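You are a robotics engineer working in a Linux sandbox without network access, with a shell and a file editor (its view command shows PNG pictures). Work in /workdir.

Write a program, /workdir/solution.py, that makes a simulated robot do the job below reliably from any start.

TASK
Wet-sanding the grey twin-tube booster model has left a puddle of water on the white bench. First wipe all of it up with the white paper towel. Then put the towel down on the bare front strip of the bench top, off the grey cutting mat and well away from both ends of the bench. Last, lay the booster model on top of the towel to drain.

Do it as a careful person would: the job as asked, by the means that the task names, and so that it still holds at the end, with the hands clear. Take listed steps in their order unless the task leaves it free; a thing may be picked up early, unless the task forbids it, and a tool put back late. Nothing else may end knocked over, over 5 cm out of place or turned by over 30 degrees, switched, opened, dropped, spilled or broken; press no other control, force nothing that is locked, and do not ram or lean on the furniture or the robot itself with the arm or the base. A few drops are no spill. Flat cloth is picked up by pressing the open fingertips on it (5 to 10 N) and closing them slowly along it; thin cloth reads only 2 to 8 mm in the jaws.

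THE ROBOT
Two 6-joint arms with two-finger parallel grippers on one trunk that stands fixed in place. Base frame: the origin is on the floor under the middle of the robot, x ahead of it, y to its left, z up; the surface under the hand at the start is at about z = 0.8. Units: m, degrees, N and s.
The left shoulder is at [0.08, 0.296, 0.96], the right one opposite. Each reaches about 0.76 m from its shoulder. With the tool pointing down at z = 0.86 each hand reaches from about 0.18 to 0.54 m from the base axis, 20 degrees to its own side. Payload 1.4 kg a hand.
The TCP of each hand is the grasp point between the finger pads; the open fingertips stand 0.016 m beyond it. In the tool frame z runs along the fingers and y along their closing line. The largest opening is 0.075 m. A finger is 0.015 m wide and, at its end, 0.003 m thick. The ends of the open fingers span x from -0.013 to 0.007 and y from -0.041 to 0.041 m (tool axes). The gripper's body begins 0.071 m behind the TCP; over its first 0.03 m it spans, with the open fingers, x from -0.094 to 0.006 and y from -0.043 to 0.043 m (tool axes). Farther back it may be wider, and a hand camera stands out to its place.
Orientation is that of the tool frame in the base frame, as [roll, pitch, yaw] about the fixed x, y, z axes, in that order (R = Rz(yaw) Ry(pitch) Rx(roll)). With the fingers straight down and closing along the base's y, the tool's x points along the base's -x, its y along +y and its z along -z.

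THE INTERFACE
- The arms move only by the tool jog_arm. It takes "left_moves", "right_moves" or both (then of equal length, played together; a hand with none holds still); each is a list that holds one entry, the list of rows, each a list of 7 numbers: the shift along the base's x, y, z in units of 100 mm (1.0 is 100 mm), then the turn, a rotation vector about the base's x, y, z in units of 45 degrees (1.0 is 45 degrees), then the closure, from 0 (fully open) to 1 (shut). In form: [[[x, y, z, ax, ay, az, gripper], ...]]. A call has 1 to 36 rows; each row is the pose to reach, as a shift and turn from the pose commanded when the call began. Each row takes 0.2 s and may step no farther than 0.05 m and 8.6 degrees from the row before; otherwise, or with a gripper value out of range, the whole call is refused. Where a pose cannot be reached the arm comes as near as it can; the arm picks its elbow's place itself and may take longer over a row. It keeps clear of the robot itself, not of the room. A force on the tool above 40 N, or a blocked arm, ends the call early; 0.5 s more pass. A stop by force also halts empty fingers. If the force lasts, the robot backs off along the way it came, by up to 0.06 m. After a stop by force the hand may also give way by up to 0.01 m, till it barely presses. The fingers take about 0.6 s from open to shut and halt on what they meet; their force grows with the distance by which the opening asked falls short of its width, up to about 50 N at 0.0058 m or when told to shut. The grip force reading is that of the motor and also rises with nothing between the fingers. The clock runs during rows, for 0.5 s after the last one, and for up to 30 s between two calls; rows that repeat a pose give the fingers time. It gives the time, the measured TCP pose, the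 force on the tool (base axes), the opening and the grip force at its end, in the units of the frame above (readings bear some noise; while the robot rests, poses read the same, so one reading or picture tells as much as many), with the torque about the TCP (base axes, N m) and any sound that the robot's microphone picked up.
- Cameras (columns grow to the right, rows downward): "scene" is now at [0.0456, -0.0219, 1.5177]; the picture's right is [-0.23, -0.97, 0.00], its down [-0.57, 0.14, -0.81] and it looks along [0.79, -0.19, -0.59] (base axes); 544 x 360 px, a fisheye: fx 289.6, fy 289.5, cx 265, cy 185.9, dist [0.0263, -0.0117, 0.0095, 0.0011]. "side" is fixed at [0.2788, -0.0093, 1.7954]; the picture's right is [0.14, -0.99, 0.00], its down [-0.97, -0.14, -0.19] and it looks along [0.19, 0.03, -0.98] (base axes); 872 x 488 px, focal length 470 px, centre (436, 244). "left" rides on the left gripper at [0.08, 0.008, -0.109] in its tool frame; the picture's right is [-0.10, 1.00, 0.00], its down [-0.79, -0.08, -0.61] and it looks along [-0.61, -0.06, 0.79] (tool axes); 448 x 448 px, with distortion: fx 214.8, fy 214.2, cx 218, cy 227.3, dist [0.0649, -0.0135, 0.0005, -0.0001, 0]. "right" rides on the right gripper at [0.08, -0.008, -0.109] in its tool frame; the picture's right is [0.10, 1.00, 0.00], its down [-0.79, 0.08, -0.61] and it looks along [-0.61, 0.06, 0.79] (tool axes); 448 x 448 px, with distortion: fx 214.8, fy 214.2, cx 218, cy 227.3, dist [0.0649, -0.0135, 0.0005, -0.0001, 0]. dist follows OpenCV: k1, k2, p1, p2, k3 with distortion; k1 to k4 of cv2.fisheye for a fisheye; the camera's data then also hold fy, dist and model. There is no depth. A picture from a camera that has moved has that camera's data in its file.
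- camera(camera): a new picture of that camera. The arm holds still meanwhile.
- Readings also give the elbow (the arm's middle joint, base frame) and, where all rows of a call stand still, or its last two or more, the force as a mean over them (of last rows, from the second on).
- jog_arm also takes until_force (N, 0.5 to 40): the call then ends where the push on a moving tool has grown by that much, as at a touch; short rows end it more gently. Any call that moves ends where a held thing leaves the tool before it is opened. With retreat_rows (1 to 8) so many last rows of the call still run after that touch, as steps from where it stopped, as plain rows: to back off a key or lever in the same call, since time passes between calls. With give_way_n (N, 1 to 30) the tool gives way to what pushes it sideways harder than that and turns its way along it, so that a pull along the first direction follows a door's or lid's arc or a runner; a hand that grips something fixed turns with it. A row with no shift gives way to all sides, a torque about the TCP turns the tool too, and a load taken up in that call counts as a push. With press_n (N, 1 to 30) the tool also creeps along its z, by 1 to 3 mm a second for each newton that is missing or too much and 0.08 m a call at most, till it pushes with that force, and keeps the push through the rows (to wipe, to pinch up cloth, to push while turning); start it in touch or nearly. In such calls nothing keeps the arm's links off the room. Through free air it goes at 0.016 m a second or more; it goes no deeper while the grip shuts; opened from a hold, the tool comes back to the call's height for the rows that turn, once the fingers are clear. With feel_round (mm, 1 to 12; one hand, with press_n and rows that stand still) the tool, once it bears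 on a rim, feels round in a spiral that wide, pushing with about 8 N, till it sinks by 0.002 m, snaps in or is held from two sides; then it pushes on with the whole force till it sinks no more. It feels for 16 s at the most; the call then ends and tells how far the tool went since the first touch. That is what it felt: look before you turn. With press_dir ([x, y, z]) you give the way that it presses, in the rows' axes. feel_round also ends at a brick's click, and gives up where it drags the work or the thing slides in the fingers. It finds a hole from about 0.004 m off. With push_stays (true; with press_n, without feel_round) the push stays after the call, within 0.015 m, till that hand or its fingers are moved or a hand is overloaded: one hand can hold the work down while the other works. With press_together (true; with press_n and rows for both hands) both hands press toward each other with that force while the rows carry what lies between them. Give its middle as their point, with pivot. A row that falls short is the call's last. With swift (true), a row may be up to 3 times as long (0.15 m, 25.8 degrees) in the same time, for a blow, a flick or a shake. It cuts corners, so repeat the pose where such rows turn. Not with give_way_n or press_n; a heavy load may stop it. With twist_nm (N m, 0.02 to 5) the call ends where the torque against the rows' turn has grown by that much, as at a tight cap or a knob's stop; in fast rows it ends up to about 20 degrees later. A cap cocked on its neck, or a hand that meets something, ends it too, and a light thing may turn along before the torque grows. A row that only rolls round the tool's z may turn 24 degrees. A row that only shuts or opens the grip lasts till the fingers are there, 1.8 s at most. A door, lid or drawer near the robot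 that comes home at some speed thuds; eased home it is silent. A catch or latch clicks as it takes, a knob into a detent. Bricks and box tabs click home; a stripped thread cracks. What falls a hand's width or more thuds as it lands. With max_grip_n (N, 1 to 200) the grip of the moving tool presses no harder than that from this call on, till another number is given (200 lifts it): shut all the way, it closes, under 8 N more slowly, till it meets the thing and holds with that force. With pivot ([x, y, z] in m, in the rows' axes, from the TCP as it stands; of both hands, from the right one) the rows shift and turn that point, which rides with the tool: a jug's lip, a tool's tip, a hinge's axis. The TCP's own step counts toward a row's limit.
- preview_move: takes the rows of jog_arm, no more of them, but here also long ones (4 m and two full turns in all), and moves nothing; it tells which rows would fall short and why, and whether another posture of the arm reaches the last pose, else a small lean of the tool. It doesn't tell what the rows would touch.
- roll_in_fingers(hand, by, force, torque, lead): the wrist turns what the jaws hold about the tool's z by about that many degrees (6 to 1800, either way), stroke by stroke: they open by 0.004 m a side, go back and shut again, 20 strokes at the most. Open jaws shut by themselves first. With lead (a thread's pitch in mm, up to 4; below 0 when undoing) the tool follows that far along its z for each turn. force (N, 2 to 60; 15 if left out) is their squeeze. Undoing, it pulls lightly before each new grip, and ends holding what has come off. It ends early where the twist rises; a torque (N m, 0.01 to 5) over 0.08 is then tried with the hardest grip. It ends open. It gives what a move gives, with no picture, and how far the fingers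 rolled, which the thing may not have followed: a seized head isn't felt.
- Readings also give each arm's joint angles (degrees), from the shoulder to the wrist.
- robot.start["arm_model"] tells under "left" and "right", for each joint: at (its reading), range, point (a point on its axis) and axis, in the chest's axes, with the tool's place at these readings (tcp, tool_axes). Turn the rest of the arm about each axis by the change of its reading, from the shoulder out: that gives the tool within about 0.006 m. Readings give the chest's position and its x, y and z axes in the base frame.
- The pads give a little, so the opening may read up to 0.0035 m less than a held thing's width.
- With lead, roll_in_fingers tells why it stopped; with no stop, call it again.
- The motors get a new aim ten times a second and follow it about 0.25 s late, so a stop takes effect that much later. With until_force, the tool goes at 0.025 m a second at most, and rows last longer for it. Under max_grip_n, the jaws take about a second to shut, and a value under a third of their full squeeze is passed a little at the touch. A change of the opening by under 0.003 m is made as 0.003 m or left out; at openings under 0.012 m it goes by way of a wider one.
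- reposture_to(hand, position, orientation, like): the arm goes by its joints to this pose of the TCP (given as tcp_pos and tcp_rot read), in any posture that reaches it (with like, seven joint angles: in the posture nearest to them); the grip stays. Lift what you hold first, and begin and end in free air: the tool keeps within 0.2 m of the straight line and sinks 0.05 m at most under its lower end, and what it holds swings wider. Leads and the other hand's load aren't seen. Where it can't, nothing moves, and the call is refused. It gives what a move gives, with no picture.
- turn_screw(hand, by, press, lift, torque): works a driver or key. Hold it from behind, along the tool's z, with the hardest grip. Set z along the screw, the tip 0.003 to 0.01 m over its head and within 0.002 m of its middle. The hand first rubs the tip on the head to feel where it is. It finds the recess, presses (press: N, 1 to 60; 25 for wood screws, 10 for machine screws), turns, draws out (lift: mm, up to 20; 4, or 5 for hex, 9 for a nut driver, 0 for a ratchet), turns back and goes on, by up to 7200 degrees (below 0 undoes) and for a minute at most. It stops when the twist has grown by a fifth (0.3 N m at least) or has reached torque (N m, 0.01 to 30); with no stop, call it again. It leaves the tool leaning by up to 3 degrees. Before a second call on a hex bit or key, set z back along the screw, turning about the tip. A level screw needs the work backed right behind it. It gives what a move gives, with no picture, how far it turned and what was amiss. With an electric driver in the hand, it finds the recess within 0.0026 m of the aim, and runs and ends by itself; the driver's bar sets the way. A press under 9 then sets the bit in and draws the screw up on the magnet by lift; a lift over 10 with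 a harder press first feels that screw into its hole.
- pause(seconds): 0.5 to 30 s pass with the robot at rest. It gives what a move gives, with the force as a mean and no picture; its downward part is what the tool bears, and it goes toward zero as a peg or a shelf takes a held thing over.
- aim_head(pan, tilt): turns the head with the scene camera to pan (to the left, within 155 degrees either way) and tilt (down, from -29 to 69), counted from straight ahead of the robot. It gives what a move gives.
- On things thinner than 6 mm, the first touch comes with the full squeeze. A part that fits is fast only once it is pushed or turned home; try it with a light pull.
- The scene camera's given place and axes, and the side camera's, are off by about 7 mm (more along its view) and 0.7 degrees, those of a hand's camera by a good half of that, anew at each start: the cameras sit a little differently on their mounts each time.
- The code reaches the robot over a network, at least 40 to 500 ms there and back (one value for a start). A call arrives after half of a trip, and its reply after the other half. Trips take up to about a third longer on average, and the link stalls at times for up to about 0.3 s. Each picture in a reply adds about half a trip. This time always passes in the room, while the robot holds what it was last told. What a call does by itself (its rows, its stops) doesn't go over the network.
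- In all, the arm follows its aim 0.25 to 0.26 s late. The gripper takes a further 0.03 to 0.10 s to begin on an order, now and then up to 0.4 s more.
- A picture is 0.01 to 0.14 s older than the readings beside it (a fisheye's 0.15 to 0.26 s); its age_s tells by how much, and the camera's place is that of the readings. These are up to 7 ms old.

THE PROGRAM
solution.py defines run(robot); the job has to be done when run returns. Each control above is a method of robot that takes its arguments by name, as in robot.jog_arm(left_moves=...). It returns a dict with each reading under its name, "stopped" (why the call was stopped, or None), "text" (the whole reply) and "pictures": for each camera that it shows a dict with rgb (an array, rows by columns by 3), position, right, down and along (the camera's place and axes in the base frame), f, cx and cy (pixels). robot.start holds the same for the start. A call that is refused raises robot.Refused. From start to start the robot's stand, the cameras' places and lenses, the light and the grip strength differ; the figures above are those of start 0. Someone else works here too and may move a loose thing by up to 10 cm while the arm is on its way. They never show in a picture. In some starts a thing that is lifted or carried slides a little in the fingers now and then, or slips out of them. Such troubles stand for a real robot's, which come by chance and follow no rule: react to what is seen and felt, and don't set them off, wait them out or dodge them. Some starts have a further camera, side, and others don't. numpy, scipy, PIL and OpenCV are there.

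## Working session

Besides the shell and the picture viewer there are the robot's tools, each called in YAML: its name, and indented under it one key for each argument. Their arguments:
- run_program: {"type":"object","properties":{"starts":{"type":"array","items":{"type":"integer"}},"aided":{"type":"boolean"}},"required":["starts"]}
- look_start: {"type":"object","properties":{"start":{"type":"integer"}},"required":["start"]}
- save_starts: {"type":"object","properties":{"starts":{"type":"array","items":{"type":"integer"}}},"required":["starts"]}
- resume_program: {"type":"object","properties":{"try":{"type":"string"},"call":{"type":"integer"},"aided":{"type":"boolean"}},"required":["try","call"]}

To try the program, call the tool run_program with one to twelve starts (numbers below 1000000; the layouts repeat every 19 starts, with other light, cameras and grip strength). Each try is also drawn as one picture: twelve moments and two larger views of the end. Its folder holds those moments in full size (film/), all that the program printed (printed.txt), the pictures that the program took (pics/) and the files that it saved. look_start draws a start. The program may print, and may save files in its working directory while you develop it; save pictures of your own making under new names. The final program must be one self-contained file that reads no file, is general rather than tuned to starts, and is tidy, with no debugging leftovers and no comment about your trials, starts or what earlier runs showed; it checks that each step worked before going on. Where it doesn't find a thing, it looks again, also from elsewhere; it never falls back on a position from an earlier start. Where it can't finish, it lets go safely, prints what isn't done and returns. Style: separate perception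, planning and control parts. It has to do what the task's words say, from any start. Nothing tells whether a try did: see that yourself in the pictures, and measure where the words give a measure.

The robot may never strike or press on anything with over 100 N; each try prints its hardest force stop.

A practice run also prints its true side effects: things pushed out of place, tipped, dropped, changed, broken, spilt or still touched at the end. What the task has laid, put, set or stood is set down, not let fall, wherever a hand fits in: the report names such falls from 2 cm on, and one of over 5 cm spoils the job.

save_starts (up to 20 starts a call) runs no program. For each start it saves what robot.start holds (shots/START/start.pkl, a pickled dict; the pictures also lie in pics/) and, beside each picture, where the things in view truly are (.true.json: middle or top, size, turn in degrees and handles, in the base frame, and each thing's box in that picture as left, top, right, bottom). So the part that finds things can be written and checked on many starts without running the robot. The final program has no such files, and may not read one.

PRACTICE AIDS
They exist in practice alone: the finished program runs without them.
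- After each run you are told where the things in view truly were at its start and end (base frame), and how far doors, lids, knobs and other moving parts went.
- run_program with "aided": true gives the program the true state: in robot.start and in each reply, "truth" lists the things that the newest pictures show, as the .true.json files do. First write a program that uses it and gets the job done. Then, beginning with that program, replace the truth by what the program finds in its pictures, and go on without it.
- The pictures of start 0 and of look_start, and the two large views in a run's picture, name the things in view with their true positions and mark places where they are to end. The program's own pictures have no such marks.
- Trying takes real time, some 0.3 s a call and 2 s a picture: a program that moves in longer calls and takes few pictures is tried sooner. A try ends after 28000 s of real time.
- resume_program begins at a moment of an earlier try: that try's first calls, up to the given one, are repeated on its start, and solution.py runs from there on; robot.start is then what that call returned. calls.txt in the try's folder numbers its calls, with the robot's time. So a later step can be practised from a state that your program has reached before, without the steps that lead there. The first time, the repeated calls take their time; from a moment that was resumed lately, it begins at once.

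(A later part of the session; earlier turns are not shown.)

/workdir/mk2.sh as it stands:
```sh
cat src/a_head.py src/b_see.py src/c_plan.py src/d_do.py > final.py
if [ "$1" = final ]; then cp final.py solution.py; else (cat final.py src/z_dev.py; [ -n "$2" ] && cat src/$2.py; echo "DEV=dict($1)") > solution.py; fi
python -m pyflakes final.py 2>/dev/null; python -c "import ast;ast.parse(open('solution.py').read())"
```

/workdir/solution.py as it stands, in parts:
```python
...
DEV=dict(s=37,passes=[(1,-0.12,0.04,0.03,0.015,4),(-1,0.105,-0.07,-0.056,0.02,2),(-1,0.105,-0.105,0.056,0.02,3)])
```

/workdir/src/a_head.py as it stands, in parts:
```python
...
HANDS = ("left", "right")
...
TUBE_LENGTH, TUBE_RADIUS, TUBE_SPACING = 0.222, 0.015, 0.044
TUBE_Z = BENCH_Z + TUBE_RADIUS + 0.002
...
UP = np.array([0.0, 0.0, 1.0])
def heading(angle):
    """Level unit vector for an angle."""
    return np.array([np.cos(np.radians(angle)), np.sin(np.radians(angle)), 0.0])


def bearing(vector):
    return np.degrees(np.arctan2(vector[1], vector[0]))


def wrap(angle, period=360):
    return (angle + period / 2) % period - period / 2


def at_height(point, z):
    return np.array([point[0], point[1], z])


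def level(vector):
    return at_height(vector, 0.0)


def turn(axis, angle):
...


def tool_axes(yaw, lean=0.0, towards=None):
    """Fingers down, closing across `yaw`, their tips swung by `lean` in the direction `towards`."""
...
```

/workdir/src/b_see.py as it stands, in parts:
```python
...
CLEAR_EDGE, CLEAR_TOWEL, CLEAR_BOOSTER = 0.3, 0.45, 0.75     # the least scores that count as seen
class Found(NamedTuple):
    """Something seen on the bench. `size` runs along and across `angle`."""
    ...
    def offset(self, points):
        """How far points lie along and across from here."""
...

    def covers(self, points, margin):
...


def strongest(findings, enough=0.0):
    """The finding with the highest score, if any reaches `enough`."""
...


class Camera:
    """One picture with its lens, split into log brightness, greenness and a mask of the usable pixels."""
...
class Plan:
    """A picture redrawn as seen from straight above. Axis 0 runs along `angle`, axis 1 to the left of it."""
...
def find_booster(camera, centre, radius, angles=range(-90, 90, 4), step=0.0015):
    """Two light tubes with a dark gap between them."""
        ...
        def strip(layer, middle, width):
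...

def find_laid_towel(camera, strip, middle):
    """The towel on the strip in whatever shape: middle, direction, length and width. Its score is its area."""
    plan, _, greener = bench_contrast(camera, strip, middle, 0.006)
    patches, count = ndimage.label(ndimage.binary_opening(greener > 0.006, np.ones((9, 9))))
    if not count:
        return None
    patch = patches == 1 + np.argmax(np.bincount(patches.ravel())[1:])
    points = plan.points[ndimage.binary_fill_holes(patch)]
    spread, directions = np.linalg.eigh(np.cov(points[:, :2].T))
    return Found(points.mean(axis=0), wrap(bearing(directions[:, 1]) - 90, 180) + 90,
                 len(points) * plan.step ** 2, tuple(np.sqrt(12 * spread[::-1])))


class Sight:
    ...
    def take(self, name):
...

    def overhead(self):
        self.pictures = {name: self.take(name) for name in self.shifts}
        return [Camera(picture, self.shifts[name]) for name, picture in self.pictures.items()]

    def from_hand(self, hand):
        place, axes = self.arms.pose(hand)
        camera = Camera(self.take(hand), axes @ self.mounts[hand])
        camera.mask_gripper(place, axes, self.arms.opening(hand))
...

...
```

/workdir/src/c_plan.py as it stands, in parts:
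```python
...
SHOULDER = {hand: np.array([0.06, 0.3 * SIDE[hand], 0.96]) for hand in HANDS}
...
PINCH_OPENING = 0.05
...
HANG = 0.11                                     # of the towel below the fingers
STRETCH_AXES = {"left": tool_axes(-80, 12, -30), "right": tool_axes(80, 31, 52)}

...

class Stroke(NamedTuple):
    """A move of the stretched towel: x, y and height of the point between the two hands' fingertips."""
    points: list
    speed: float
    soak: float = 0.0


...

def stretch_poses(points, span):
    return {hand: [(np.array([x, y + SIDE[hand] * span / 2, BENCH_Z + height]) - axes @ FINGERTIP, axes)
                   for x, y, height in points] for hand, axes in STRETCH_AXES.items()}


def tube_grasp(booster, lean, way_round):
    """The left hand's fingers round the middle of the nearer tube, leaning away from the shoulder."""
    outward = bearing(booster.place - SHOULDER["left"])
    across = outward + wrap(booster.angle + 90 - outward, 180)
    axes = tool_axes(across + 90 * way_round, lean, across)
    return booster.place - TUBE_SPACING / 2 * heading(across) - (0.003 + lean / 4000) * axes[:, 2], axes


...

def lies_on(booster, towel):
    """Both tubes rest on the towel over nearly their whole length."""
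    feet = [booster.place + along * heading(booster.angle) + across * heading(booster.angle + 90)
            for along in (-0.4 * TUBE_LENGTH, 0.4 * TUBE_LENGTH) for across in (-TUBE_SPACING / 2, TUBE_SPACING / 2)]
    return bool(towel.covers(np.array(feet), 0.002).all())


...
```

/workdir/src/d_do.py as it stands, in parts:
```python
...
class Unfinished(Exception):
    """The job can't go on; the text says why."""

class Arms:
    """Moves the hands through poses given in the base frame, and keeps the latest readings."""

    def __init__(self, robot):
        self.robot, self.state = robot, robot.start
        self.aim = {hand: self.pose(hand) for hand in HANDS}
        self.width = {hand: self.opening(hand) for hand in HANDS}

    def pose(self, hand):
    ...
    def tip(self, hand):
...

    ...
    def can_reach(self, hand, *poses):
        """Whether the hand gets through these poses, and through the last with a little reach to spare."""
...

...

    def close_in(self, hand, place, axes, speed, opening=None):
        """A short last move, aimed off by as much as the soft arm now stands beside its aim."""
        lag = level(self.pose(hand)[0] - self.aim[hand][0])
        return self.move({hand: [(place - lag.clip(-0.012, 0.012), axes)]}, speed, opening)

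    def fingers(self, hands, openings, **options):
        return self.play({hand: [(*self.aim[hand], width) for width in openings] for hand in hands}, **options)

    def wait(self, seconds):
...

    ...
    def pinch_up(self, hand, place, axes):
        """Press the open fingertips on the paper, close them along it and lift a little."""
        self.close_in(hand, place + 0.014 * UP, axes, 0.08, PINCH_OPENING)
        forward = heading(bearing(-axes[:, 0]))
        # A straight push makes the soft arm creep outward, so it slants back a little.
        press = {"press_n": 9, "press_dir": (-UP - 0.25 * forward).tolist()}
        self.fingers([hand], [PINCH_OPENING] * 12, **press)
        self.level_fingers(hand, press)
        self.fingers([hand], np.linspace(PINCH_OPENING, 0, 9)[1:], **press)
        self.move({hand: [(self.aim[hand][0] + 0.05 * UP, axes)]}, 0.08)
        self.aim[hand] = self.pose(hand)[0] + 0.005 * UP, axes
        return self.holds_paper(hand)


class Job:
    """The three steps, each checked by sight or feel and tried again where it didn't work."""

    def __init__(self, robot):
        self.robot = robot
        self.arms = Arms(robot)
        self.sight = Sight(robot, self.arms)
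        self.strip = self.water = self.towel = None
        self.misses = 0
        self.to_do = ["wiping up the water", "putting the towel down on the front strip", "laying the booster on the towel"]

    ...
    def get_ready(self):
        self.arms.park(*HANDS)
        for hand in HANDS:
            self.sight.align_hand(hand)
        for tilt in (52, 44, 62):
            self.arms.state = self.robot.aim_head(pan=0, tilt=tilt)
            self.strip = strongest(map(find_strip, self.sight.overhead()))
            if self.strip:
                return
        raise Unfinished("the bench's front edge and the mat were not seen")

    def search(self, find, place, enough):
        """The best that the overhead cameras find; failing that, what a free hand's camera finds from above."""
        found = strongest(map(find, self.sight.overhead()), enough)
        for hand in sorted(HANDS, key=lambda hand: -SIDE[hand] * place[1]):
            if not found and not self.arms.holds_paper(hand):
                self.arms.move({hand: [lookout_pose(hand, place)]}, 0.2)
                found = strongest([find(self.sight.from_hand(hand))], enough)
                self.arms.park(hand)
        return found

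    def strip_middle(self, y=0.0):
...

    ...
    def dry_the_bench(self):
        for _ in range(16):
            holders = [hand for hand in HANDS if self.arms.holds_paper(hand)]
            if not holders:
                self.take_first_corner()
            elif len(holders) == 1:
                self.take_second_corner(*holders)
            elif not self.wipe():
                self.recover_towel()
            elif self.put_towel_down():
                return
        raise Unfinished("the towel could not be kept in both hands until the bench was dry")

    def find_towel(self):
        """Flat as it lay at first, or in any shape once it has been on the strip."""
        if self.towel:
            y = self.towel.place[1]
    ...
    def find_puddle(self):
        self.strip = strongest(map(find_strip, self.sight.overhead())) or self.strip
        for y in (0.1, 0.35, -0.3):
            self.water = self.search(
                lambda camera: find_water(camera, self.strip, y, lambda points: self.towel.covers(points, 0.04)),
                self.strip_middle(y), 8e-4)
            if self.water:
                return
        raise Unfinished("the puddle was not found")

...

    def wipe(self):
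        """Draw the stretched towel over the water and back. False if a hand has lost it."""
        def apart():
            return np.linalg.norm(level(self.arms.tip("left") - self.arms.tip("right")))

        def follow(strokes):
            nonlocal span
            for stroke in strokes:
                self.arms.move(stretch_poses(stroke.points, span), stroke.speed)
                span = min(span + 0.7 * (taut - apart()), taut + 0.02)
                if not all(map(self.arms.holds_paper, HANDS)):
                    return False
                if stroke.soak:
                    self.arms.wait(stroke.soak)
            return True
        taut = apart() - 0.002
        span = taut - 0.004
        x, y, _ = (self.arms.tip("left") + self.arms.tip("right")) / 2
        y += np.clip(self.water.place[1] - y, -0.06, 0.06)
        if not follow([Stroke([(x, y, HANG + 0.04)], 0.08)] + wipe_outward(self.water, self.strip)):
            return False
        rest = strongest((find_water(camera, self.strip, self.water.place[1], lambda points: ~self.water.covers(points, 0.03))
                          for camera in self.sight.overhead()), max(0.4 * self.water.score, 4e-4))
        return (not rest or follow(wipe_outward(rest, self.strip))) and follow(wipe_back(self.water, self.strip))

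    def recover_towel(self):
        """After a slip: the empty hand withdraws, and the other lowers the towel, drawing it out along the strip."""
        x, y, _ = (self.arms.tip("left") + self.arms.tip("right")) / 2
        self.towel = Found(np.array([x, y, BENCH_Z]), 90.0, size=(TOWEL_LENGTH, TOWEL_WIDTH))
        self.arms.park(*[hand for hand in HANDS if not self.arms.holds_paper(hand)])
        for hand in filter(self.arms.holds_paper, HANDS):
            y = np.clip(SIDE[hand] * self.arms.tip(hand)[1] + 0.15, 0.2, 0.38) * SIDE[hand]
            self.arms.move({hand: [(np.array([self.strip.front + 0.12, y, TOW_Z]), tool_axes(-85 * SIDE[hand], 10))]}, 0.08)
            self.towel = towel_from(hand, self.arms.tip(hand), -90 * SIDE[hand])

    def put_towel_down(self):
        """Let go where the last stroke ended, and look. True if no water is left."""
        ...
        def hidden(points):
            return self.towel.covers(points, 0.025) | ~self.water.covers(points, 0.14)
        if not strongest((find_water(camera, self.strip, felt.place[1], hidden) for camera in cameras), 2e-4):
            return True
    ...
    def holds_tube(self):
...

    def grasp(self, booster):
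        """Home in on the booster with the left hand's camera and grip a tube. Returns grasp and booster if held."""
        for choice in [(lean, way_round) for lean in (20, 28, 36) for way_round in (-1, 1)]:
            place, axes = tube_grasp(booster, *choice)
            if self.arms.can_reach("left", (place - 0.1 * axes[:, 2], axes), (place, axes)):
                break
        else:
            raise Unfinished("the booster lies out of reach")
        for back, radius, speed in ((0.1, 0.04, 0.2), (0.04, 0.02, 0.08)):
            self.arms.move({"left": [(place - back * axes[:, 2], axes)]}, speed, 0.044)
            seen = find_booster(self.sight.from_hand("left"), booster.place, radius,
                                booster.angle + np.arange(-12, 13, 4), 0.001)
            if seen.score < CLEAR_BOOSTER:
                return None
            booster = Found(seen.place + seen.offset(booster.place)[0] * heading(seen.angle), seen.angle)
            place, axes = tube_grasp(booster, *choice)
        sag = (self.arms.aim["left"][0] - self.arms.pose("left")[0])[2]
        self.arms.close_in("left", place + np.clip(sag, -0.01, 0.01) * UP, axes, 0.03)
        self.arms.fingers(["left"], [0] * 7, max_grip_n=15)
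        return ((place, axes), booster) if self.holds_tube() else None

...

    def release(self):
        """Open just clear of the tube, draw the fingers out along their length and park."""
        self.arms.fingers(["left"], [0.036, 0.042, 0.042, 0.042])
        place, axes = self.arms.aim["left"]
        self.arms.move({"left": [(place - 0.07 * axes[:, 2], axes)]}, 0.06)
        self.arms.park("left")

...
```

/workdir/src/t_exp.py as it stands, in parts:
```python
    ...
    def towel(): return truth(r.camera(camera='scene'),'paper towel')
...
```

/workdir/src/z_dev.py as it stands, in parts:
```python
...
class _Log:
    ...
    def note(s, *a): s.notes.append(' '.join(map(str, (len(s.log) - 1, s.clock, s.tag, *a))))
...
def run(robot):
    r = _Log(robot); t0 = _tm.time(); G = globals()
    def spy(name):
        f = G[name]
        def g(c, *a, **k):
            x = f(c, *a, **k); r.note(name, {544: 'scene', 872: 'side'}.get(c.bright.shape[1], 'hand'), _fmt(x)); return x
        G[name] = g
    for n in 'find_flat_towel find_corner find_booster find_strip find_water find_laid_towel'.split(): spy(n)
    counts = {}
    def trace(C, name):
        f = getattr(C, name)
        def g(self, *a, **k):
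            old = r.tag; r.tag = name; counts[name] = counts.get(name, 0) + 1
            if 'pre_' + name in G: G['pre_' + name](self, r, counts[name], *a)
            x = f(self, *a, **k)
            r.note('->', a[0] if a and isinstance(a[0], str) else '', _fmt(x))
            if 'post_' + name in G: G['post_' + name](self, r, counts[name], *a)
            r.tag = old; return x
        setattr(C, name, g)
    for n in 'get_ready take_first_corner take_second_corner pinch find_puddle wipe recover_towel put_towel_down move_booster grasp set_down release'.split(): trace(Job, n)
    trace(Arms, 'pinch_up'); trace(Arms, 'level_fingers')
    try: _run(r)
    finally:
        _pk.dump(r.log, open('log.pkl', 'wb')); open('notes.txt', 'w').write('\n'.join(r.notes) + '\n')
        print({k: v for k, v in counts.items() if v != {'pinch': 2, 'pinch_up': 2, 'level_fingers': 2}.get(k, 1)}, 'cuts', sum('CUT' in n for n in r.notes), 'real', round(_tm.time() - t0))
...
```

```bash
cd /workdir && cp -r src src_v1 && python - <<'E'
import re
def sub(path,a,b):
    s=open(path).read(); assert s.count(a)==1,(path,a[:60],s.count(a)); open(path,'w').write(s.replace(a,b))
def between(path,a,b,new):
    s=open(path).read(); i=s.index(a); j=s.index(b,i); open(path,'w').write(s[:i]+new+s[j:])

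# ---- perception
sub('src/b_see.py','''def find_laid_towel(''','''def find_drops(camera, centre):
    """Small dark spots in a close view of the place that is being wiped. Returns their area."""
    plan = Plan(camera, centre, (0.08, 0.1), 0.001)
    bright = cv2.GaussianBlur(plan.bright, (0, 0), 1.2)
    darker = ndimage.grey_closing(bright, 21) - bright
    spots = (darker > 0.07) & (ndimage.minimum_filter(plan.usable, 9) > 0.99)
    return float(ndimage.binary_opening(spots, np.ones((3, 3)))[10:-10, 10:-10].sum() * plan.step ** 2)


def find_laid_towel(''')
sub('src/b_see.py','''        self.pictures = {name: self.take(name) for name in self.shifts}
        return [Camera(picture, self.shifts[name]) for name, picture in self.pictures.items()]
''','''        self.pictures = {name: self.take(name) for name in self.shifts}
        return self.cameras(self.pictures)

    def cameras(self, pictures):
        return [Camera(picture, self.shifts[name]) for name, picture in pictures.items()]
''')

# ---- planning
between('src/c_plan.py','class Stroke(','def stretch_poses','''class Wipe(NamedTuple):
    """One stroke of the stretched towel, from `start` to `end` in x.

    Its ways are lists of x, y and height of the point midway between the two hands' fingertips."""
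    start: float
    end: float
    y: float

    @property
    def sense(self):
        return np.sign(self.end - self.start)

    def hang(self):
        return [(self.start, self.y, HANG + 0.04)]

    def lay(self):
        return [(self.start, self.y, HANG + 0.01), (self.start + 0.1 * self.sense, self.y, 0.003)]

    def draw(self):
        return [(self.end, self.y, 0.003)]

    def peel(self):
        """Back over the towel and up, so that it drags no water along."""
        return [(self.end - 0.07 * self.sense, self.y, 0.09), (self.end - 0.08 * self.sense, self.y, HANG + 0.04)]


def wipe_outward(water, strip):
    """From before the water to just past it."""
    x, y, _ = water.place
    start = max(x - 0.12, strip.front + 0.05)
    return Wipe(start, max(x + water.size[0] / 2 + 0.01, start + 0.11), y - 0.03)


def wipe_inward(water, strip, lane, overrun):
    """From the mat's edge back over the same spot, with the part of the towel that `lane` picks."""
    x, y, _ = water.place
    return Wipe(strip.back - 0.032, np.clip(x - overrun, strip.front + 0.07, strip.back - 0.2), y + lane)


''')
between('src/c_plan.py','def tube_grasp','def lies_on','''def tube_grasp(booster, lean, way_round, opening):
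    """The left hand round the middle of the nearer tube, leaning away from the shoulder.

    While the fingers are wider open than the tube, the farther one is in the middle of the gap."""
    outward = bearing(booster.place - SHOULDER["left"])
    across = outward + wrap(booster.angle + 90 - outward, 180)
    axes = tool_axes(across + 90 * way_round, lean, across)
    aside = max(opening / 2 + 0.0015 - TUBE_SPACING / 2 * np.cos(np.radians(lean)), 0)
    tube = booster.place - TUBE_SPACING / 2 * heading(across)
    return tube - (0.003 + lean / 4000) * axes[:, 2] + way_round * aside * axes[:, 1], axes


def beside(booster, seen):
    """A close view tells the direction and the sideways place; along its length the booster stays where it was."""
    return Found(seen.place + seen.offset(booster.place)[0] * heading(seen.angle), seen.angle)


def at_arrival(far, near):
    """The wrist's sag shifts a thing in proportion to its distance, so two sightings tell where it will be met."""
    drift = -near.offset(far.place)[1] * NEAR_LOOK / (FAR_LOOK - NEAR_LOOK)
    return near._replace(place=near.place + np.clip(drift, -0.006, 0.006) * heading(near.angle + 90))


def set_down_poses(grasp, booster, towel):
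    """Poses of the hand that lay the booster lengthwise on the middle of the towel, the smaller turn first."""
    place, axes = grasp
    least = wrap(towel.angle - booster.angle, 180)
    middle = at_height(towel.place, TUBE_Z) - [0.005, 0, 0]         # the soft arm creeps outward as it touches down
    return [(middle + turn(UP, by) @ (place - booster.place), turn(UP, by) @ axes) for by in (least, wrap(least + 180))]


''')
sub('src/c_plan.py','''STRETCH_AXES =''','''TUBE_OPENING = 0.046
FAR_LOOK, NEAR_LOOK = 0.12, 0.05                # how far short of the booster the hand stops to look
STRETCH_AXES =''')

# ---- control
sub('src/d_do.py','self.strip = self.water = self.towel = None','self.survey = self.strip = self.water = self.towel = None')
sub('src/d_do.py','''            if self.strip:
                return
''','''            if self.strip:
                self.survey = self.sight.pictures
                return
''')
sub('src/d_do.py','''    def search(self, find, place, enough):
        """The best that the overhead cameras find; failing that, what a free hand's camera finds from above."""
        found = strongest(map(find, self.sight.overhead()), enough)
''','''    def search(self, find, place, enough, cameras=None):
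        """The best that the overhead cameras find; failing that, what a free hand's camera finds from above."""
        found = strongest(map(find, cameras or self.sight.overhead()), enough)
''')
sub('src/d_do.py','''        self.strip = strongest(map(find_strip, self.sight.overhead())) or self.strip
''','''        """In the pictures without arms and their shadows, now that the cameras are aligned with the hands."""
        cameras = self.sight.cameras(self.survey)
        self.strip = strongest(map(find_strip, cameras)) or self.strip
''')
sub('src/d_do.py','self.strip_middle(y), 8e-4)','self.strip_middle(y), 8e-4, cameras)')
between('src/d_do.py','    def wipe(self):','    def recover_towel','''    def wipe(self):
        """Draw the towel over the water until no drops are seen, then once more. Raises Slipped."""
        sheet = Sheet(self.arms)
        sheet.raise_towards(self.water.place[1])
        sheet.wipe(wipe_outward(self.water, self.strip), soak=4)
        last = wipe_inward(self.water, self.strip, -0.056, 0.105)
        for lane in (0.056, 0.0, 0.04, -0.04):
            sheet.wipe(wipe_inward(self.water, self.strip, lane, 0.07), soak=2)
            sheet.move(last.hang(), 0.1)
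            if min(find_drops(self.sight.from_hand(hand), self.water.place) for hand in HANDS) < 3e-5:
                break
        sheet.draw(last, soak=3)

''')
sub('src/d_do.py','''            elif not self.wipe():
                self.recover_towel()
            elif self.put_towel_down():
                return
''','''            else:
                try:
                    self.wipe()
                except Slipped:
                    self.recover_towel()
                    continue
                if self.put_towel_down():
                    return
''')
sub('src/d_do.py','''class Arms:''','''class Slipped(Exception):
    """A hand has lost the towel."""


class Arms:''')
sub('src/d_do.py','''class Job:''','''class Sheet:
    """The towel between both hands, which keep it as taut as it lay when they took it."""

    def __init__(self, arms):
        self.arms = arms
        self.taut = self.length() - 0.002
        self.span = self.taut - 0.004

    def length(self):
        return np.linalg.norm(level(self.arms.tip("left") - self.arms.tip("right")))

    def move(self, points, speed):
        self.arms.move(stretch_poses(points, self.span), speed)
        self.span = min(self.span + 0.7 * (self.taut - self.length()), self.taut + 0.02)
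        if not all(map(self.arms.holds_paper, HANDS)):
            raise Slipped

    def raise_towards(self, y):
        middle = (self.arms.tip("left") + self.arms.tip("right")) / 2
        self.move([(middle[0], middle[1] + np.clip(y - middle[1], -0.06, 0.06), HANG + 0.04)], 0.08)

    def draw(self, wipe, soak):
        self.move(wipe.lay(), 0.05)
        self.move(wipe.draw(), 0.018)
        self.arms.wait(soak)

    def wipe(self, wipe, soak):
        self.move(wipe.hang(), 0.12)
        self.draw(wipe, soak)
        self.move(wipe.peel(), 0.05)


class Job:''')
sub('src/d_do.py','''            return self.towel.covers(points, 0.025) | ~self.water.covers(points, 0.14)
''','''            return (points[..., 0] < self.towel.place[0]) | self.towel.covers(points, 0.025) | ~self.water.covers(points, 0.09)
''')
between('src/d_do.py','    def grasp(self, booster):','    def release(self):','''    def see_booster(self, booster, radius):
        seen = find_booster(self.sight.from_hand("left"), booster.place, radius, booster.angle + np.arange(-12, 13, 4), 0.001)
        return beside(booster, seen) if seen.score >= CLEAR_BOOSTER else None

    def grasp(self, booster):
        """Home in on the booster with the left hand's camera and grip a tube. Returns grasp and booster if held."""
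        def pose(back):
            place, axes = tube_grasp(booster, *choice, TUBE_OPENING)
            return place - back * axes[:, 2], axes
        for choice in [(lean, way_round) for lean in (20, 28, 36) for way_round in (-1, 1)]:
            if self.arms.can_reach("left", pose(FAR_LOOK), pose(0)):
                break
        else:
            raise Unfinished("the booster lies out of reach")
        self.arms.move({"left": [pose(FAR_LOOK)]}, 0.2, TUBE_OPENING)
        far = booster = self.see_booster(booster, 0.04)
        if not far:
            return None
        self.arms.move({"left": [pose(NEAR_LOOK)]}, 0.08)
        near = self.see_booster(booster, 0.02)
        if not near:
            return None
        booster = at_arrival(far, near)
        for _ in range(3):
            self.arms.close_in("left", *pose(NEAR_LOOK), 0.03)
            self.arms.close_in("left", *pose(0), 0.03)
            booster = self.see_booster(booster, 0.025)
            if not booster:
                return None
            miss = (pose(0)[0] - self.arms.pose("left")[0]) @ pose(0)[1]
            if abs(miss[1]) < 0.007 and miss[2] < 0.025:        # else a fingertip stands on a tube
                self.arms.fingers(["left"], [0] * 7, max_grip_n=15)
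                return (tube_grasp(booster, *choice, 0), booster) if self.holds_tube() else None
            self.arms.move({"left": [pose(NEAR_LOOK)]}, 0.06)
        return None

    def set_down(self, grasp, booster):
        """Carry the booster low over the bench and lower it until it rests on the towel."""
        clear = 0.04 * UP
        place, axes = self.arms.aim["left"]
        self.arms.move({"left": [(place + 1.2 * clear, axes)]}, 0.06)
        for place, axes in set_down_poses(grasp, booster, self.towel):
            if self.arms.can_reach("left", (place + clear, axes), (place, axes)):
                break
        if self.holds_tube():
            self.arms.move({"left": [(place + clear, axes)]}, 0.1)
        if self.holds_tube():
            self.arms.close_in("left", place - 0.012 * UP, axes, 0.025)

''')
sub('src/d_do.py','''        lag = level(self.pose(hand)[0] - self.aim[hand][0])
''','''        lag = self.pose(hand)[0] - self.aim[hand][0]
''')
sub('src/z_dev.py',"find_water find_laid_towel'","find_water find_laid_towel find_drops'")
E
python - <<'E'
import sys; sys.path.insert(0,'/workdir')
exec(open('/workdir/src/a_head.py').read()+open('/workdir/src/b_see.py').read()+open('/workdir/src/c_plan.py').read())
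b=Found(np.array([0.603,0.096,TUBE_Z]),54)
for w in(-1,1):
    p,a=tube_grasp(b,20,w,0.046); q,_=tube_grasp(b,20,w,0); print(w,(p-q).round(4),[(round((p+s*0.0245*a[:,1]-b.place)@a[:,1],4)) for s in(1,-1)])
E
```

```text
-1 [-0.0029  0.0021 -0.0013] [np.float64(-0.0), np.float64(-0.049)]
1 [-0.0029  0.0021 -0.0013] [np.float64(0.049), np.float64(0.0)]
```

```bash
cd /workdir && cat > ed.py <<'E'
def sub(path,a,b):
    s=open(path).read(); assert s.count(a)==1,(path,a[:60],s.count(a)); open(path,'w').write(s.replace(a,b))
def between(path,a,b,new):
    s=open(path).read(); i=s.index(a); j=s.index(b,i); open(path,'w').write(s[:i]+new+s[j:])
A,B,C,D,Z='src/a_head.py','src/b_see.py','src/c_plan.py','src/d_do.py','src/z_dev.py'
E
python - <<'E'
from ed import *
between(D,'    def close_in(','    def fingers(','''    def close_in(self, hand, poses, speed, opening=None):
        """A short last move, aimed off by as much as the soft arm now stands beside its aim."""
        lag = np.clip(self.pose(hand)[0] - self.aim[hand][0], -0.012, 0.012)
        return self.move({hand: [(place - lag, axes) for place, axes in poses]}, speed, opening)

''')
sub(D,'self.close_in(hand, place + 0.014 * UP, axes, 0.08, PINCH_OPENING)','self.close_in(hand, [(place + 0.014 * UP, axes)], 0.08, PINCH_OPENING)')
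sub(D,'''            self.arms.close_in("left", *pose(NEAR_LOOK), 0.03)
            self.arms.close_in("left", *pose(0), 0.03)
''','''            self.arms.close_in("left", [pose(0.9 * NEAR_LOOK), pose(0)], 0.03)
''')
sub(D,'self.arms.move({"left": [pose(NEAR_LOOK)]}, 0.06)','self.arms.move({"left": [pose(1.6 * NEAR_LOOK), pose(NEAR_LOOK)]}, 0.06)')
sub(D,'self.arms.close_in("left", place - 0.012 * UP, axes, 0.025)','self.arms.close_in("left", [(place - 0.012 * UP, axes)], 0.025)')
sub(D,"""            if abs(miss[1]) < 0.007""","""            if DEV: self.robot.note('miss', miss)
            if abs(miss[1]) < 0.007""")
E
sh mk2.sh "inspect=1"
```

```text
(no output)
```

run_program:
  starts: [35,41,42,43]

```text
start 35: the program ran to its end; ended at 293 s after 130 calls; force stops 0; side effects: none; picture: runs/039_start35/film.png
truly, at the start (base frame, m): paper towel middle [0.61, -0.11, 0.802], its own corners [[0.475, -0.196, 0.803], [0.754, -0.179, 0.803], [0.745, -0.024, 0.802], [0.466, -0.041, 0.803]], 100% lying open; bench front top [0.345, 0.0, 0.8], turned -90.0 degrees; twin booster model middle [0.603, 0.096, 0.818], turned -126.0 degrees; unpainted model wing middle [0.55, 0.425, 0.802], turned -95.0 degrees; black clamp handle middle [0.625, 0.355, 0.807], turned to -0.0 degrees (shut 0.0, open 40.0); spring clamp middle [0.637, 0.367, 0.807], turned -52.0 degrees; flat sandpaper middle [0.656, 0.351, 0.8], its own corners [[0.629, 0.366, 0.8], [0.651, 0.321, 0.8], [0.682, 0.336, 0.8], [0.66, 0.381, 0.8]], 100% lying open; stirring stick middle [0.515, 0.52, 0.801], turned -87.0 degrees; curled sandpaper middle [0.66, 0.073, 0.804], its own corners [[0.66, 0.102, 0.802], [0.634, 0.062, 0.802], [0.661, 0.044, 0.802], [0.687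, 0.085, 0.802]], 100% lying open; cutting mat middle [0.672, 0.051, 0.801], turned -90.0 degrees; display base middle [0.58, -0.275, 0.81], turned -90.0 degrees
truly, at the end (base frame, m): paper towel middle [0.262, 0.214, 0.803], its own corners [[0.317, 0.098, 0.8], [0.276, 0.326, 0.821], [0.194, 0.314, 0.8], [0.223, 0.107, 0.805]], 52% lying open; bench front top [0.345, 0.0, 0.8], turned -90.0 degrees; twin booster model middle [0.611, 0.091, 0.818], turned -129.0 degrees; stirring stick middle [0.515, 0.52, 0.801], turned -87.0 degrees; unpainted model wing middle [0.55, 0.425, 0.802], turned -95.0 degrees; vice jaw middle [0.282, -0.79, 0.85], slid to 0.0 (shut 0.0, open 0.08); booth fan switch middle [0.604, -0.486, 0.831], turned to -13.0 degrees (shut -13.0, open 13.0); coarse sanding stick middle [0.575, 0.57, 0.804], turned -93.0 degrees; fine brush middle [0.61, -0.427, 0.804], turned 7.0 degrees; round brush middle [0.601, -0.394, 0.804], turned 4.0 degrees; wide brush middle [0.593, -0.367, 0.804], turned 1.0 degrees; display base middle [0.58, -0.275, 0.81], turned -90.0 degrees; shaker switch middle [0.598, 0.616, 0.832], turned to -13.0 degrees (shut -13.0, open 13.0); paint shaker cord middle [0.466, 0.754, 0.807]; black clamp handle middle [0.625, 0.355, 0.807], turned to -0.0 degrees (shut 0.0, open 40.0); paint shaker plug middle [0.35, 0.853, 0.88], turned 0.0 degrees
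truly, parts that move: black clamp handle turns from 0 (shut) to 40 (open) degrees: -0 at the start, -0 to -0 on the way, -0 at the end; vice jaw slides from 0 (shut) to 80 (open) mm: 0 at the start, 0 to 0 on the way, 0 at the end; vice screw bar turns from 0 (shut) to 200 (open) degrees: 0 at the start, 0 to 0 on the way, 0 at the end; booth fan switch turns from -13 (shut) to 13 (open) degrees: -13 at the start, -13 to -13 on the way, -13 at the end; booth light switch turns from -13 (shut) to 13 (open) degrees: -13 at the start, -13 to -13 on the way, -13 at the end; shaker switch turns from -13 (shut) to 13 (open) degrees: -13 at the start, -13 to -13 on the way, -13 at the end; shaker jar holder turns from -50 (shut) to 50 (open) degrees: 0 at the start, 0 to 0 on the way, 0 at the end
Stopped: the booster did not end up on the towel
Not done: putting the towel down on the front strip; laying the booster on the towel
{'grasp': 6, 'release': 6} cuts 3 real 776

start 41: the program ran to its end; ended at 226 s after 130 calls; force stops 0; side effects: none; picture: runs/039_start41/film.png
truly, at the start (base frame, m): paper towel middle [0.61, -0.06, 0.802], its own corners [[0.475, -0.146, 0.803], [0.754, -0.129, 0.803], [0.745, 0.026, 0.802], [0.466, 0.009, 0.803]], 100% lying open; bench front top [0.345, 0.05, 0.8], turned -90.0 degrees; twin booster model middle [0.603, 0.147, 0.818], turned -126.0 degrees; unpainted model wing middle [0.55, 0.475, 0.802], turned -95.0 degrees; black clamp handle middle [0.625, 0.405, 0.807], turned to -0.0 degrees (shut 0.0, open 40.0); curled sandpaper middle [0.66, 0.123, 0.804], its own corners [[0.66, 0.152, 0.802], [0.634, 0.112, 0.802], [0.661, 0.095, 0.802], [0.687, 0.135, 0.802]], 100% lying open; display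 base middle [0.58, -0.225, 0.81], turned -90.0 degrees; spring clamp middle [0.637, 0.417, 0.807], turned -52.0 degrees; cutting mat middle [0.672, 0.101, 0.801], turned -90.0 degrees; flat sandpaper middle [0.656, 0.401, 0.8], its own corners [[0.629, 0.416, 0.8], [0.651, 0.371, 0.8], [0.682, 0.387, 0.8], [0.66, 0.431, 0.8]], 100% lying open; stirring stick middle [0.515, 0.57, 0.801], turned -87.0 degrees
truly, at the end (base frame, m): paper towel middle [0.298, 0.113, 0.802], its own corners [[0.34, -0.027, 0.8], [0.346, 0.238, 0.8], [0.25, 0.232, 0.8], [0.244, 0.003, 0.812]], 53% lying open; bench front top [0.345, 0.05, 0.8], turned -90.0 degrees; twin booster model middle [0.599, 0.15, 0.818], turned -125.0 degrees; vice jaw middle [0.282, -0.74, 0.85], slid to 0.0 (shut 0.0, open 0.08); vice screw bar middle [0.195, -0.74, 0.846], turned to 0.0 degrees (shut 0.0, open 200.0); stirring stick middle [0.515, 0.57, 0.801], turned -87.0 degrees; unpainted model wing middle [0.55, 0.475, 0.802], turned -95.0 degrees; booth fan switch middle [0.604, -0.436, 0.831], turned to -13.0 degrees (shut -13.0, open 13.0); coarse sanding stick middle [0.575, 0.62, 0.804], turned -93.0 degrees; fine brush middle [0.61, -0.377, 0.804], turned 7.0 degrees; round brush middle [0.601, -0.344, 0.804], turned 4.0 degrees; black clamp handle middle [0.625, 0.405, 0.807], turned to -0.0 degrees (shut 0.0, open 40.0); wide brush middle [0.593, -0.316, 0.804], turned 1.0 degrees; spring clamp middle [0.637, 0.417, 0.807], turned -52.0 degrees
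truly, parts that move: black clamp handle turns from 0 (shut) to 40 (open) degrees: -0 at the start, -0 to -0 on the way, -0 at the end; vice jaw slides from 0 (shut) to 80 (open) mm: 0 at the start, 0 to 0 on the way, 0 at the end; vice screw bar turns from 0 (shut) to 200 (open) degrees: 0 at the start, 0 to 0 on the way, 0 at the end; booth light switch turns from -13 (shut) to 13 (open) degrees: -13 at the start, -13 to -13 on the way, -13 at the end; booth fan switch turns from -13 (shut) to 13 (open) degrees: -13 at the start, -13 to -13 on the way, -13 at the end; shaker switch turns from -13 (shut) to 13 (open) degrees: -13 at the start, -13 to -13 on the way, -13 at the end
Stopped: the booster did not end up on the towel
Not done: laying the booster on the towel
{'grasp': 6, 'release': 6} cuts 1 real 726

start 42: the program ran to its end; ended at 234 s after 130 calls; force stops 0; side effects: none; picture: runs/039_start42/film.png
truly, at the start (base frame, m): paper towel middle [0.61, -0.16, 0.802], its own corners [[0.475, -0.246, 0.803], [0.754, -0.229, 0.803], [0.745, -0.074, 0.802], [0.466, -0.091, 0.803]], 100% lying open; bench front top [0.345, -0.05, 0.8], turned -90.0 degrees; twin booster model middle [0.603, 0.046, 0.818], turned -126.0 degrees; display base middle [0.58, -0.325, 0.81], turned -90.0 degrees; unpainted model wing middle [0.55, 0.375, 0.802], turned -95.0 degrees; black clamp handle middle [0.625, 0.305, 0.807], turned to -0.0 degrees (shut 0.0, open 40.0); curled sandpaper middle [0.66, 0.023, 0.804], its own corners [[0.66, 0.052, 0.802], [0.634, 0.012, 0.802], [0.661, -0.006, 0.802], [0.687, 0.035, 0.802]], 100% lying open; spring clamp middle [0.637, 0.317, 0.807], turned -52.0 degrees; flat sandpaper middle [0.656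, 0.301, 0.8], its own corners [[0.629, 0.316, 0.8], [0.651, 0.271, 0.8], [0.682, 0.286, 0.8], [0.66, 0.331, 0.8]], 100% lying open; cutting mat middle [0.672, 0.001, 0.801], turned -90.0 degrees; stirring stick middle [0.515, 0.47, 0.801], turned -87.0 degrees; wide brush middle [0.593, -0.417, 0.804], turned 1.0 degrees
truly, at the end (base frame, m): paper towel middle [0.302, 0.025, 0.802], its own corners [[0.36, -0.089, 0.81], [0.352, 0.154, 0.8], [0.242, 0.131, 0.8], [0.256, -0.092, 0.804]], 47% lying open; bench front top [0.345, -0.05, 0.8], turned -90.0 degrees; twin booster model middle [0.609, 0.042, 0.818], turned -127.0 degrees; stirring stick middle [0.515, 0.47, 0.801], turned -87.0 degrees; unpainted model wing middle [0.55, 0.375, 0.802], turned -95.0 degrees; paint shaker plug middle [0.35, 0.803, 0.88], turned 0.0 degrees; paint shaker cord middle [0.466, 0.704, 0.807]; coarse sanding stick middle [0.575, 0.52, 0.804], turned -93.0 degrees; wide brush middle [0.593, -0.417, 0.804], turned 1.0 degrees; booth fan switch middle [0.604, -0.536, 0.831], turned to -13.0 degrees (shut -13.0, open 13.0); round brush middle [0.601, -0.444, 0.804], turned 4.0 degrees; display base middle [0.58, -0.325, 0.81], turned -90.0 degrees; fine brush middle [0.61, -0.477, 0.804], turned 7.0 degrees; booth light switch middle [0.604, -0.564, 0.831], turned to -13.0 degrees (shut -13.0, open 13.0); reflector lamp plug middle [0.465, 0.803, 0.88], turned 0.0 degrees; vice jaw middle [0.282, -0.84, 0.85], slid to 0.0 (shut 0.0, open 0.08)
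truly, parts that move: black clamp handle turns from 0 (shut) to 40 (open) degrees: -0 at the start, -0 to -0 on the way, -0 at the end; booth fan switch turns from -13 (shut) to 13 (open) degrees: -13 at the start, -13 to -13 on the way, -13 at the end; shaker switch turns from -13 (shut) to 13 (open) degrees: -13 at the start, -13 to -13 on the way, -13 at the end; vice jaw slides from 0 (shut) to 80 (open) mm: 0 at the start, 0 to 0 on the way, 0 at the end; vice screw bar turns from 0 (shut) to 200 (open) degrees: 0 at the start, 0 to 0 on the way, 0 at the end; booth light switch turns from -13 (shut) to 13 (open) degrees: -13 at the start, -13 to -13 on the way, -13 at the end
Stopped: the booster did not end up on the towel
Not done: laying the booster on the towel
{'grasp': 6, 'release': 6} cuts 0 real 799

start 43: the program ran to its end; ended at 231 s after 128 calls; force stops 0; side effects: none; picture: runs/039_start43/film.png
truly, at the start (base frame, m): paper towel middle [0.61, -0.11, 0.802], its own corners [[0.475, -0.196, 0.803], [0.754, -0.179, 0.803], [0.745, -0.024, 0.802], [0.466, -0.041, 0.803]], 100% lying open; bench front top [0.345, 0.0, 0.8], turned -90.0 degrees; twin booster model middle [0.603, 0.096, 0.818], turned -126.0 degrees; display base middle [0.58, -0.275, 0.81], turned -90.0 degrees; unpainted model wing middle [0.55, 0.425, 0.802], turned -95.0 degrees; curled sandpaper middle [0.66, 0.073, 0.804], its own corners [[0.66, 0.102, 0.802], [0.634, 0.062, 0.802], [0.661, 0.044, 0.802], [0.687, 0.085, 0.802]], 100% lying open; wide brush middle [0.593, -0.367, 0.804], turned 1.0 degrees; black clamp handle middle [0.625, 0.355, 0.807], turned to -0.0 degrees (shut 0.0, open 40.0); cutting mat middle [0.672, 0.051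, 0.801], turned -90.0 degrees; round brush middle [0.601, -0.394, 0.804], turned 4.0 degrees; spring clamp middle [0.637, 0.367, 0.807], turned -52.0 degrees
truly, at the end (base frame, m): paper towel middle [0.307, 0.079, 0.802], its own corners [[0.354, -0.059, 0.8], [0.34, 0.212, 0.8], [0.262, 0.2, 0.8], [0.261, -0.036, 0.803]], 52% lying open; bench front top [0.345, 0.0, 0.8], turned -90.0 degrees; twin booster model middle [0.599, 0.099, 0.818], turned -126.0 degrees; stirring stick middle [0.515, 0.52, 0.801], turned -87.0 degrees; unpainted model wing middle [0.55, 0.425, 0.802], turned -95.0 degrees; vice jaw middle [0.282, -0.79, 0.85], slid to 0.0 (shut 0.0, open 0.08); booth fan switch middle [0.604, -0.486, 0.831], turned to -13.0 degrees (shut -13.0, open 13.0); coarse sanding stick middle [0.575, 0.57, 0.804], turned -93.0 degrees; booth light switch middle [0.604, -0.514, 0.831], turned to -13.0 degrees (shut -13.0, open 13.0); round brush middle [0.601, -0.394, 0.804], turned 4.0 degrees; fine brush middle [0.61, -0.427, 0.804], turned 7.0 degrees; wide brush middle [0.593, -0.367, 0.804], turned 1.0 degrees; shaker switch middle [0.598, 0.616, 0.832], turned to -13.0 degrees (shut -13.0, open 13.0); paint shaker cord middle [0.466, 0.754, 0.807]; display base middle [0.58, -0.275, 0.81], turned -90.0 degrees; paint shaker plug middle [0.35, 0.853, 0.88], turned 0.0 degrees
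truly, parts that move: black clamp handle turns from 0 (shut) to 40 (open) degrees: -0 at the start, -0 to -0 on the way, -0 at the end; vice jaw slides from 0 (shut) to 80 (open) mm: 0 at the start, 0 to 0 on the way, 0 at the end; vice screw bar turns from 0 (shut) to 200 (open) degrees: 0 at the start, 0 to 0 on the way, 0 at the end; booth fan switch turns from -13 (shut) to 13 (open) degrees: -13 at the start, -13 to -13 on the way, -13 at the end; booth light switch turns from -13 (shut) to 13 (open) degrees: -13 at the start, -13 to -13 on the way, -13 at the end; shaker switch turns from -13 (shut) to 13 (open) degrees: -13 at the start, -13 to -13 on the way, -13 at the end
Stopped: the booster did not end up on the towel
Not done: laying the booster on the towel
{'grasp': 6, 'release': 6} cuts 0 real 692
```

```bash
cd /workdir && sed -n '/take_second_corner ->/,$p' runs/039_start35/notes.txt | head -48 | cut -c1-260; for s in 41 42 43; do echo == $s; grep "find_drops\|CUT\|put_towel_down find_w" runs/039_start$s/notes.txt | cut -c1-200; grep " grasp " runs/039_start$s/notes.txt | head -5; done
```

```text
30 54.1 take_second_corner -> right None
37 80.0 wipe CUT None ["right hand out of reach, approached as far as the arm can: row 7 (row 7: the arm can't take that pose from this posture; short by 0.024 m and 0.0 degrees)"]
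38 81.2 wipe CUT None ["right hand out of reach, approached as far as the arm can: row 1 (row 1: the arm can't take that pose from this posture; short by 0.008 m and 0.0 degrees)"]
42 102.9 wipe CUT None ["right hand out of reach, approached as far as the arm can: row 18 (row 18: the arm can't take that pose from this posture; short by 0.01 m and 0.0 degrees)"]
44 106.1 wipe find_drops hand 0.0
45 106.1 wipe find_drops hand 0.0
49 126.0 wipe ->  None
54 142.8 put_towel_down find_laid_towel scene (0.277,0.196) a94 s0.0158 [0.227 0.073]
54 142.8 put_towel_down find_laid_towel side (0.237,0.273) a104 s0.0329 [0.459 0.127]
54 142.8 put_towel_down find_water scene None
54 142.8 put_towel_down find_water side None
54 142.8 put_towel_down ->  True
54 142.8 put_towel_down shifts {'scene': array([  2., -14.,   0.]), 'side': array([ -2., -12.,   0.])} towel (0.237,0.273) a104 s0.0329 [0.459 0.127]
59 148.9 move_booster find_booster scene (0.615,0.086) a57 s0.881 []
59 148.9 move_booster find_booster side (0.606,0.079) a54 s0.924 []
62 156.4 grasp find_booster hand (0.619,0.073) a51 s0.989 []
64 159.1 grasp find_booster hand (0.608,0.069) a51 s0.992 []
66 163.0 grasp find_booster hand (0.604,0.060) a48 s0.738 []
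66 163.0 grasp ->  None
69 172.6 release ->  None
71 172.6 move_booster find_booster scene (0.620,0.081) a55 s0.88 []
71 172.6 move_booster find_booster side (0.611,0.074) a51 s0.93 []
74 180.1 grasp find_booster hand (0.622,0.070) a50 s0.99 []
76 182.8 grasp find_booster hand (0.608,0.067) a48 s0.991 []
78 186.6 grasp find_booster hand (0.599,0.062) a46 s0.748 []
78 186.6 grasp ->  None
81 196.3 release ->  None
83 196.3 move_booster find_booster scene (0.620,0.080) a54 s0.879 []
83 196.3 move_booster find_booster side (0.612,0.075) a51 s0.932 []
86 203.8 grasp find_booster hand (0.623,0.071) a50 s0.989 []
88 206.4 grasp find_booster hand (0.609,0.067) a48 s0.991 []
90 210.2 grasp find_booster hand (0.602,0.061) a46 s0.738 []
90 210.2 grasp ->  None
93 220.0 release ->  None
95 220.0 move_booster find_booster scene (0.625,0.082) a56 s0.872 []
95 220.0 move_booster find_booster side (0.614,0.075) a51 s0.939 []
98 227.4 grasp find_booster hand (0.627,0.070) a50 s0.99 []
100 230.2 grasp find_booster hand (0.616,0.073) a47 s0.99 []
102 233.9 grasp find_booster hand (0.601,0.065) a44 s0.746 []
102 233.9 grasp ->  None
105 244.0 release ->  None
107 244.0 move_booster find_booster scene (0.623,0.080) a54 s0.882 []
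107 244.0 move_booster find_booster side (0.614,0.075) a50 s0.947 []
110 251.2 grasp find_booster hand (0.626,0.071) a49 s0.989 []
112 253.9 grasp find_booster hand (0.612,0.067) a47 s0.989 []
114 257.7 grasp find_booster hand (0.607,0.061) a45 s0.741 []
114 257.7 grasp ->  None
117 267.4 release ->  None
== 41
39 69.8 wipe CUT None ["right hand out of reach, approached as far as the arm can: row 8 (row 8: the arm can't take that pose from this posture; short by 0.009 m and 0.0 degrees)"]
45 88.9 wipe find_drops hand 0.0
46 88.9 wipe find_drops hand 0.0
54 110.5 put_towel_down find_water scene None
54 110.5 put_towel_down find_water side None
62 121.2 grasp find_booster hand (0.603,0.137) a58 s0.99 []
64 123.0 grasp find_booster hand (0.597,0.134) a56 s0.993 []
66 125.8 grasp find_booster hand (0.590,0.130) a53 s0.7 []
66 125.8 grasp ->  None
74 139.4 grasp find_booster hand (0.604,0.141) a58 s0.99 []
== 42
45 87.9 wipe find_drops hand 0.0
46 87.9 wipe find_drops hand 0.0
54 114.2 put_towel_down find_water scene None
54 114.2 put_towel_down find_water side (0.352,0.202) a0 s5.51e-05 [0.014 0.008]
62 125.6 grasp find_booster hand (0.606,0.038) a47 s0.974 []
64 127.5 grasp find_booster hand (0.609,0.036) a50 s0.988 []
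66 130.5 grasp find_booster hand (0.614,0.036) a51 s0.691 []
66 130.5 grasp ->  None
74 144.4 grasp find_booster hand (0.606,0.038) a46 s0.978 []
== 43
43 95.0 wipe find_drops hand 3.9e-05
44 95.0 wipe find_drops hand 0.0
52 115.9 put_towel_down find_water scene None
52 115.9 put_towel_down find_water side None
60 126.5 grasp find_booster hand (0.608,0.088) a52 s0.991 []
62 128.2 grasp find_booster hand (0.604,0.085) a51 s0.993 []
64 131.2 grasp find_booster hand (0.597,0.077) a50 s0.725 []
64 131.2 grasp ->  None
72 144.9 grasp find_booster hand (0.608,0.088) a52 s0.992 []
```

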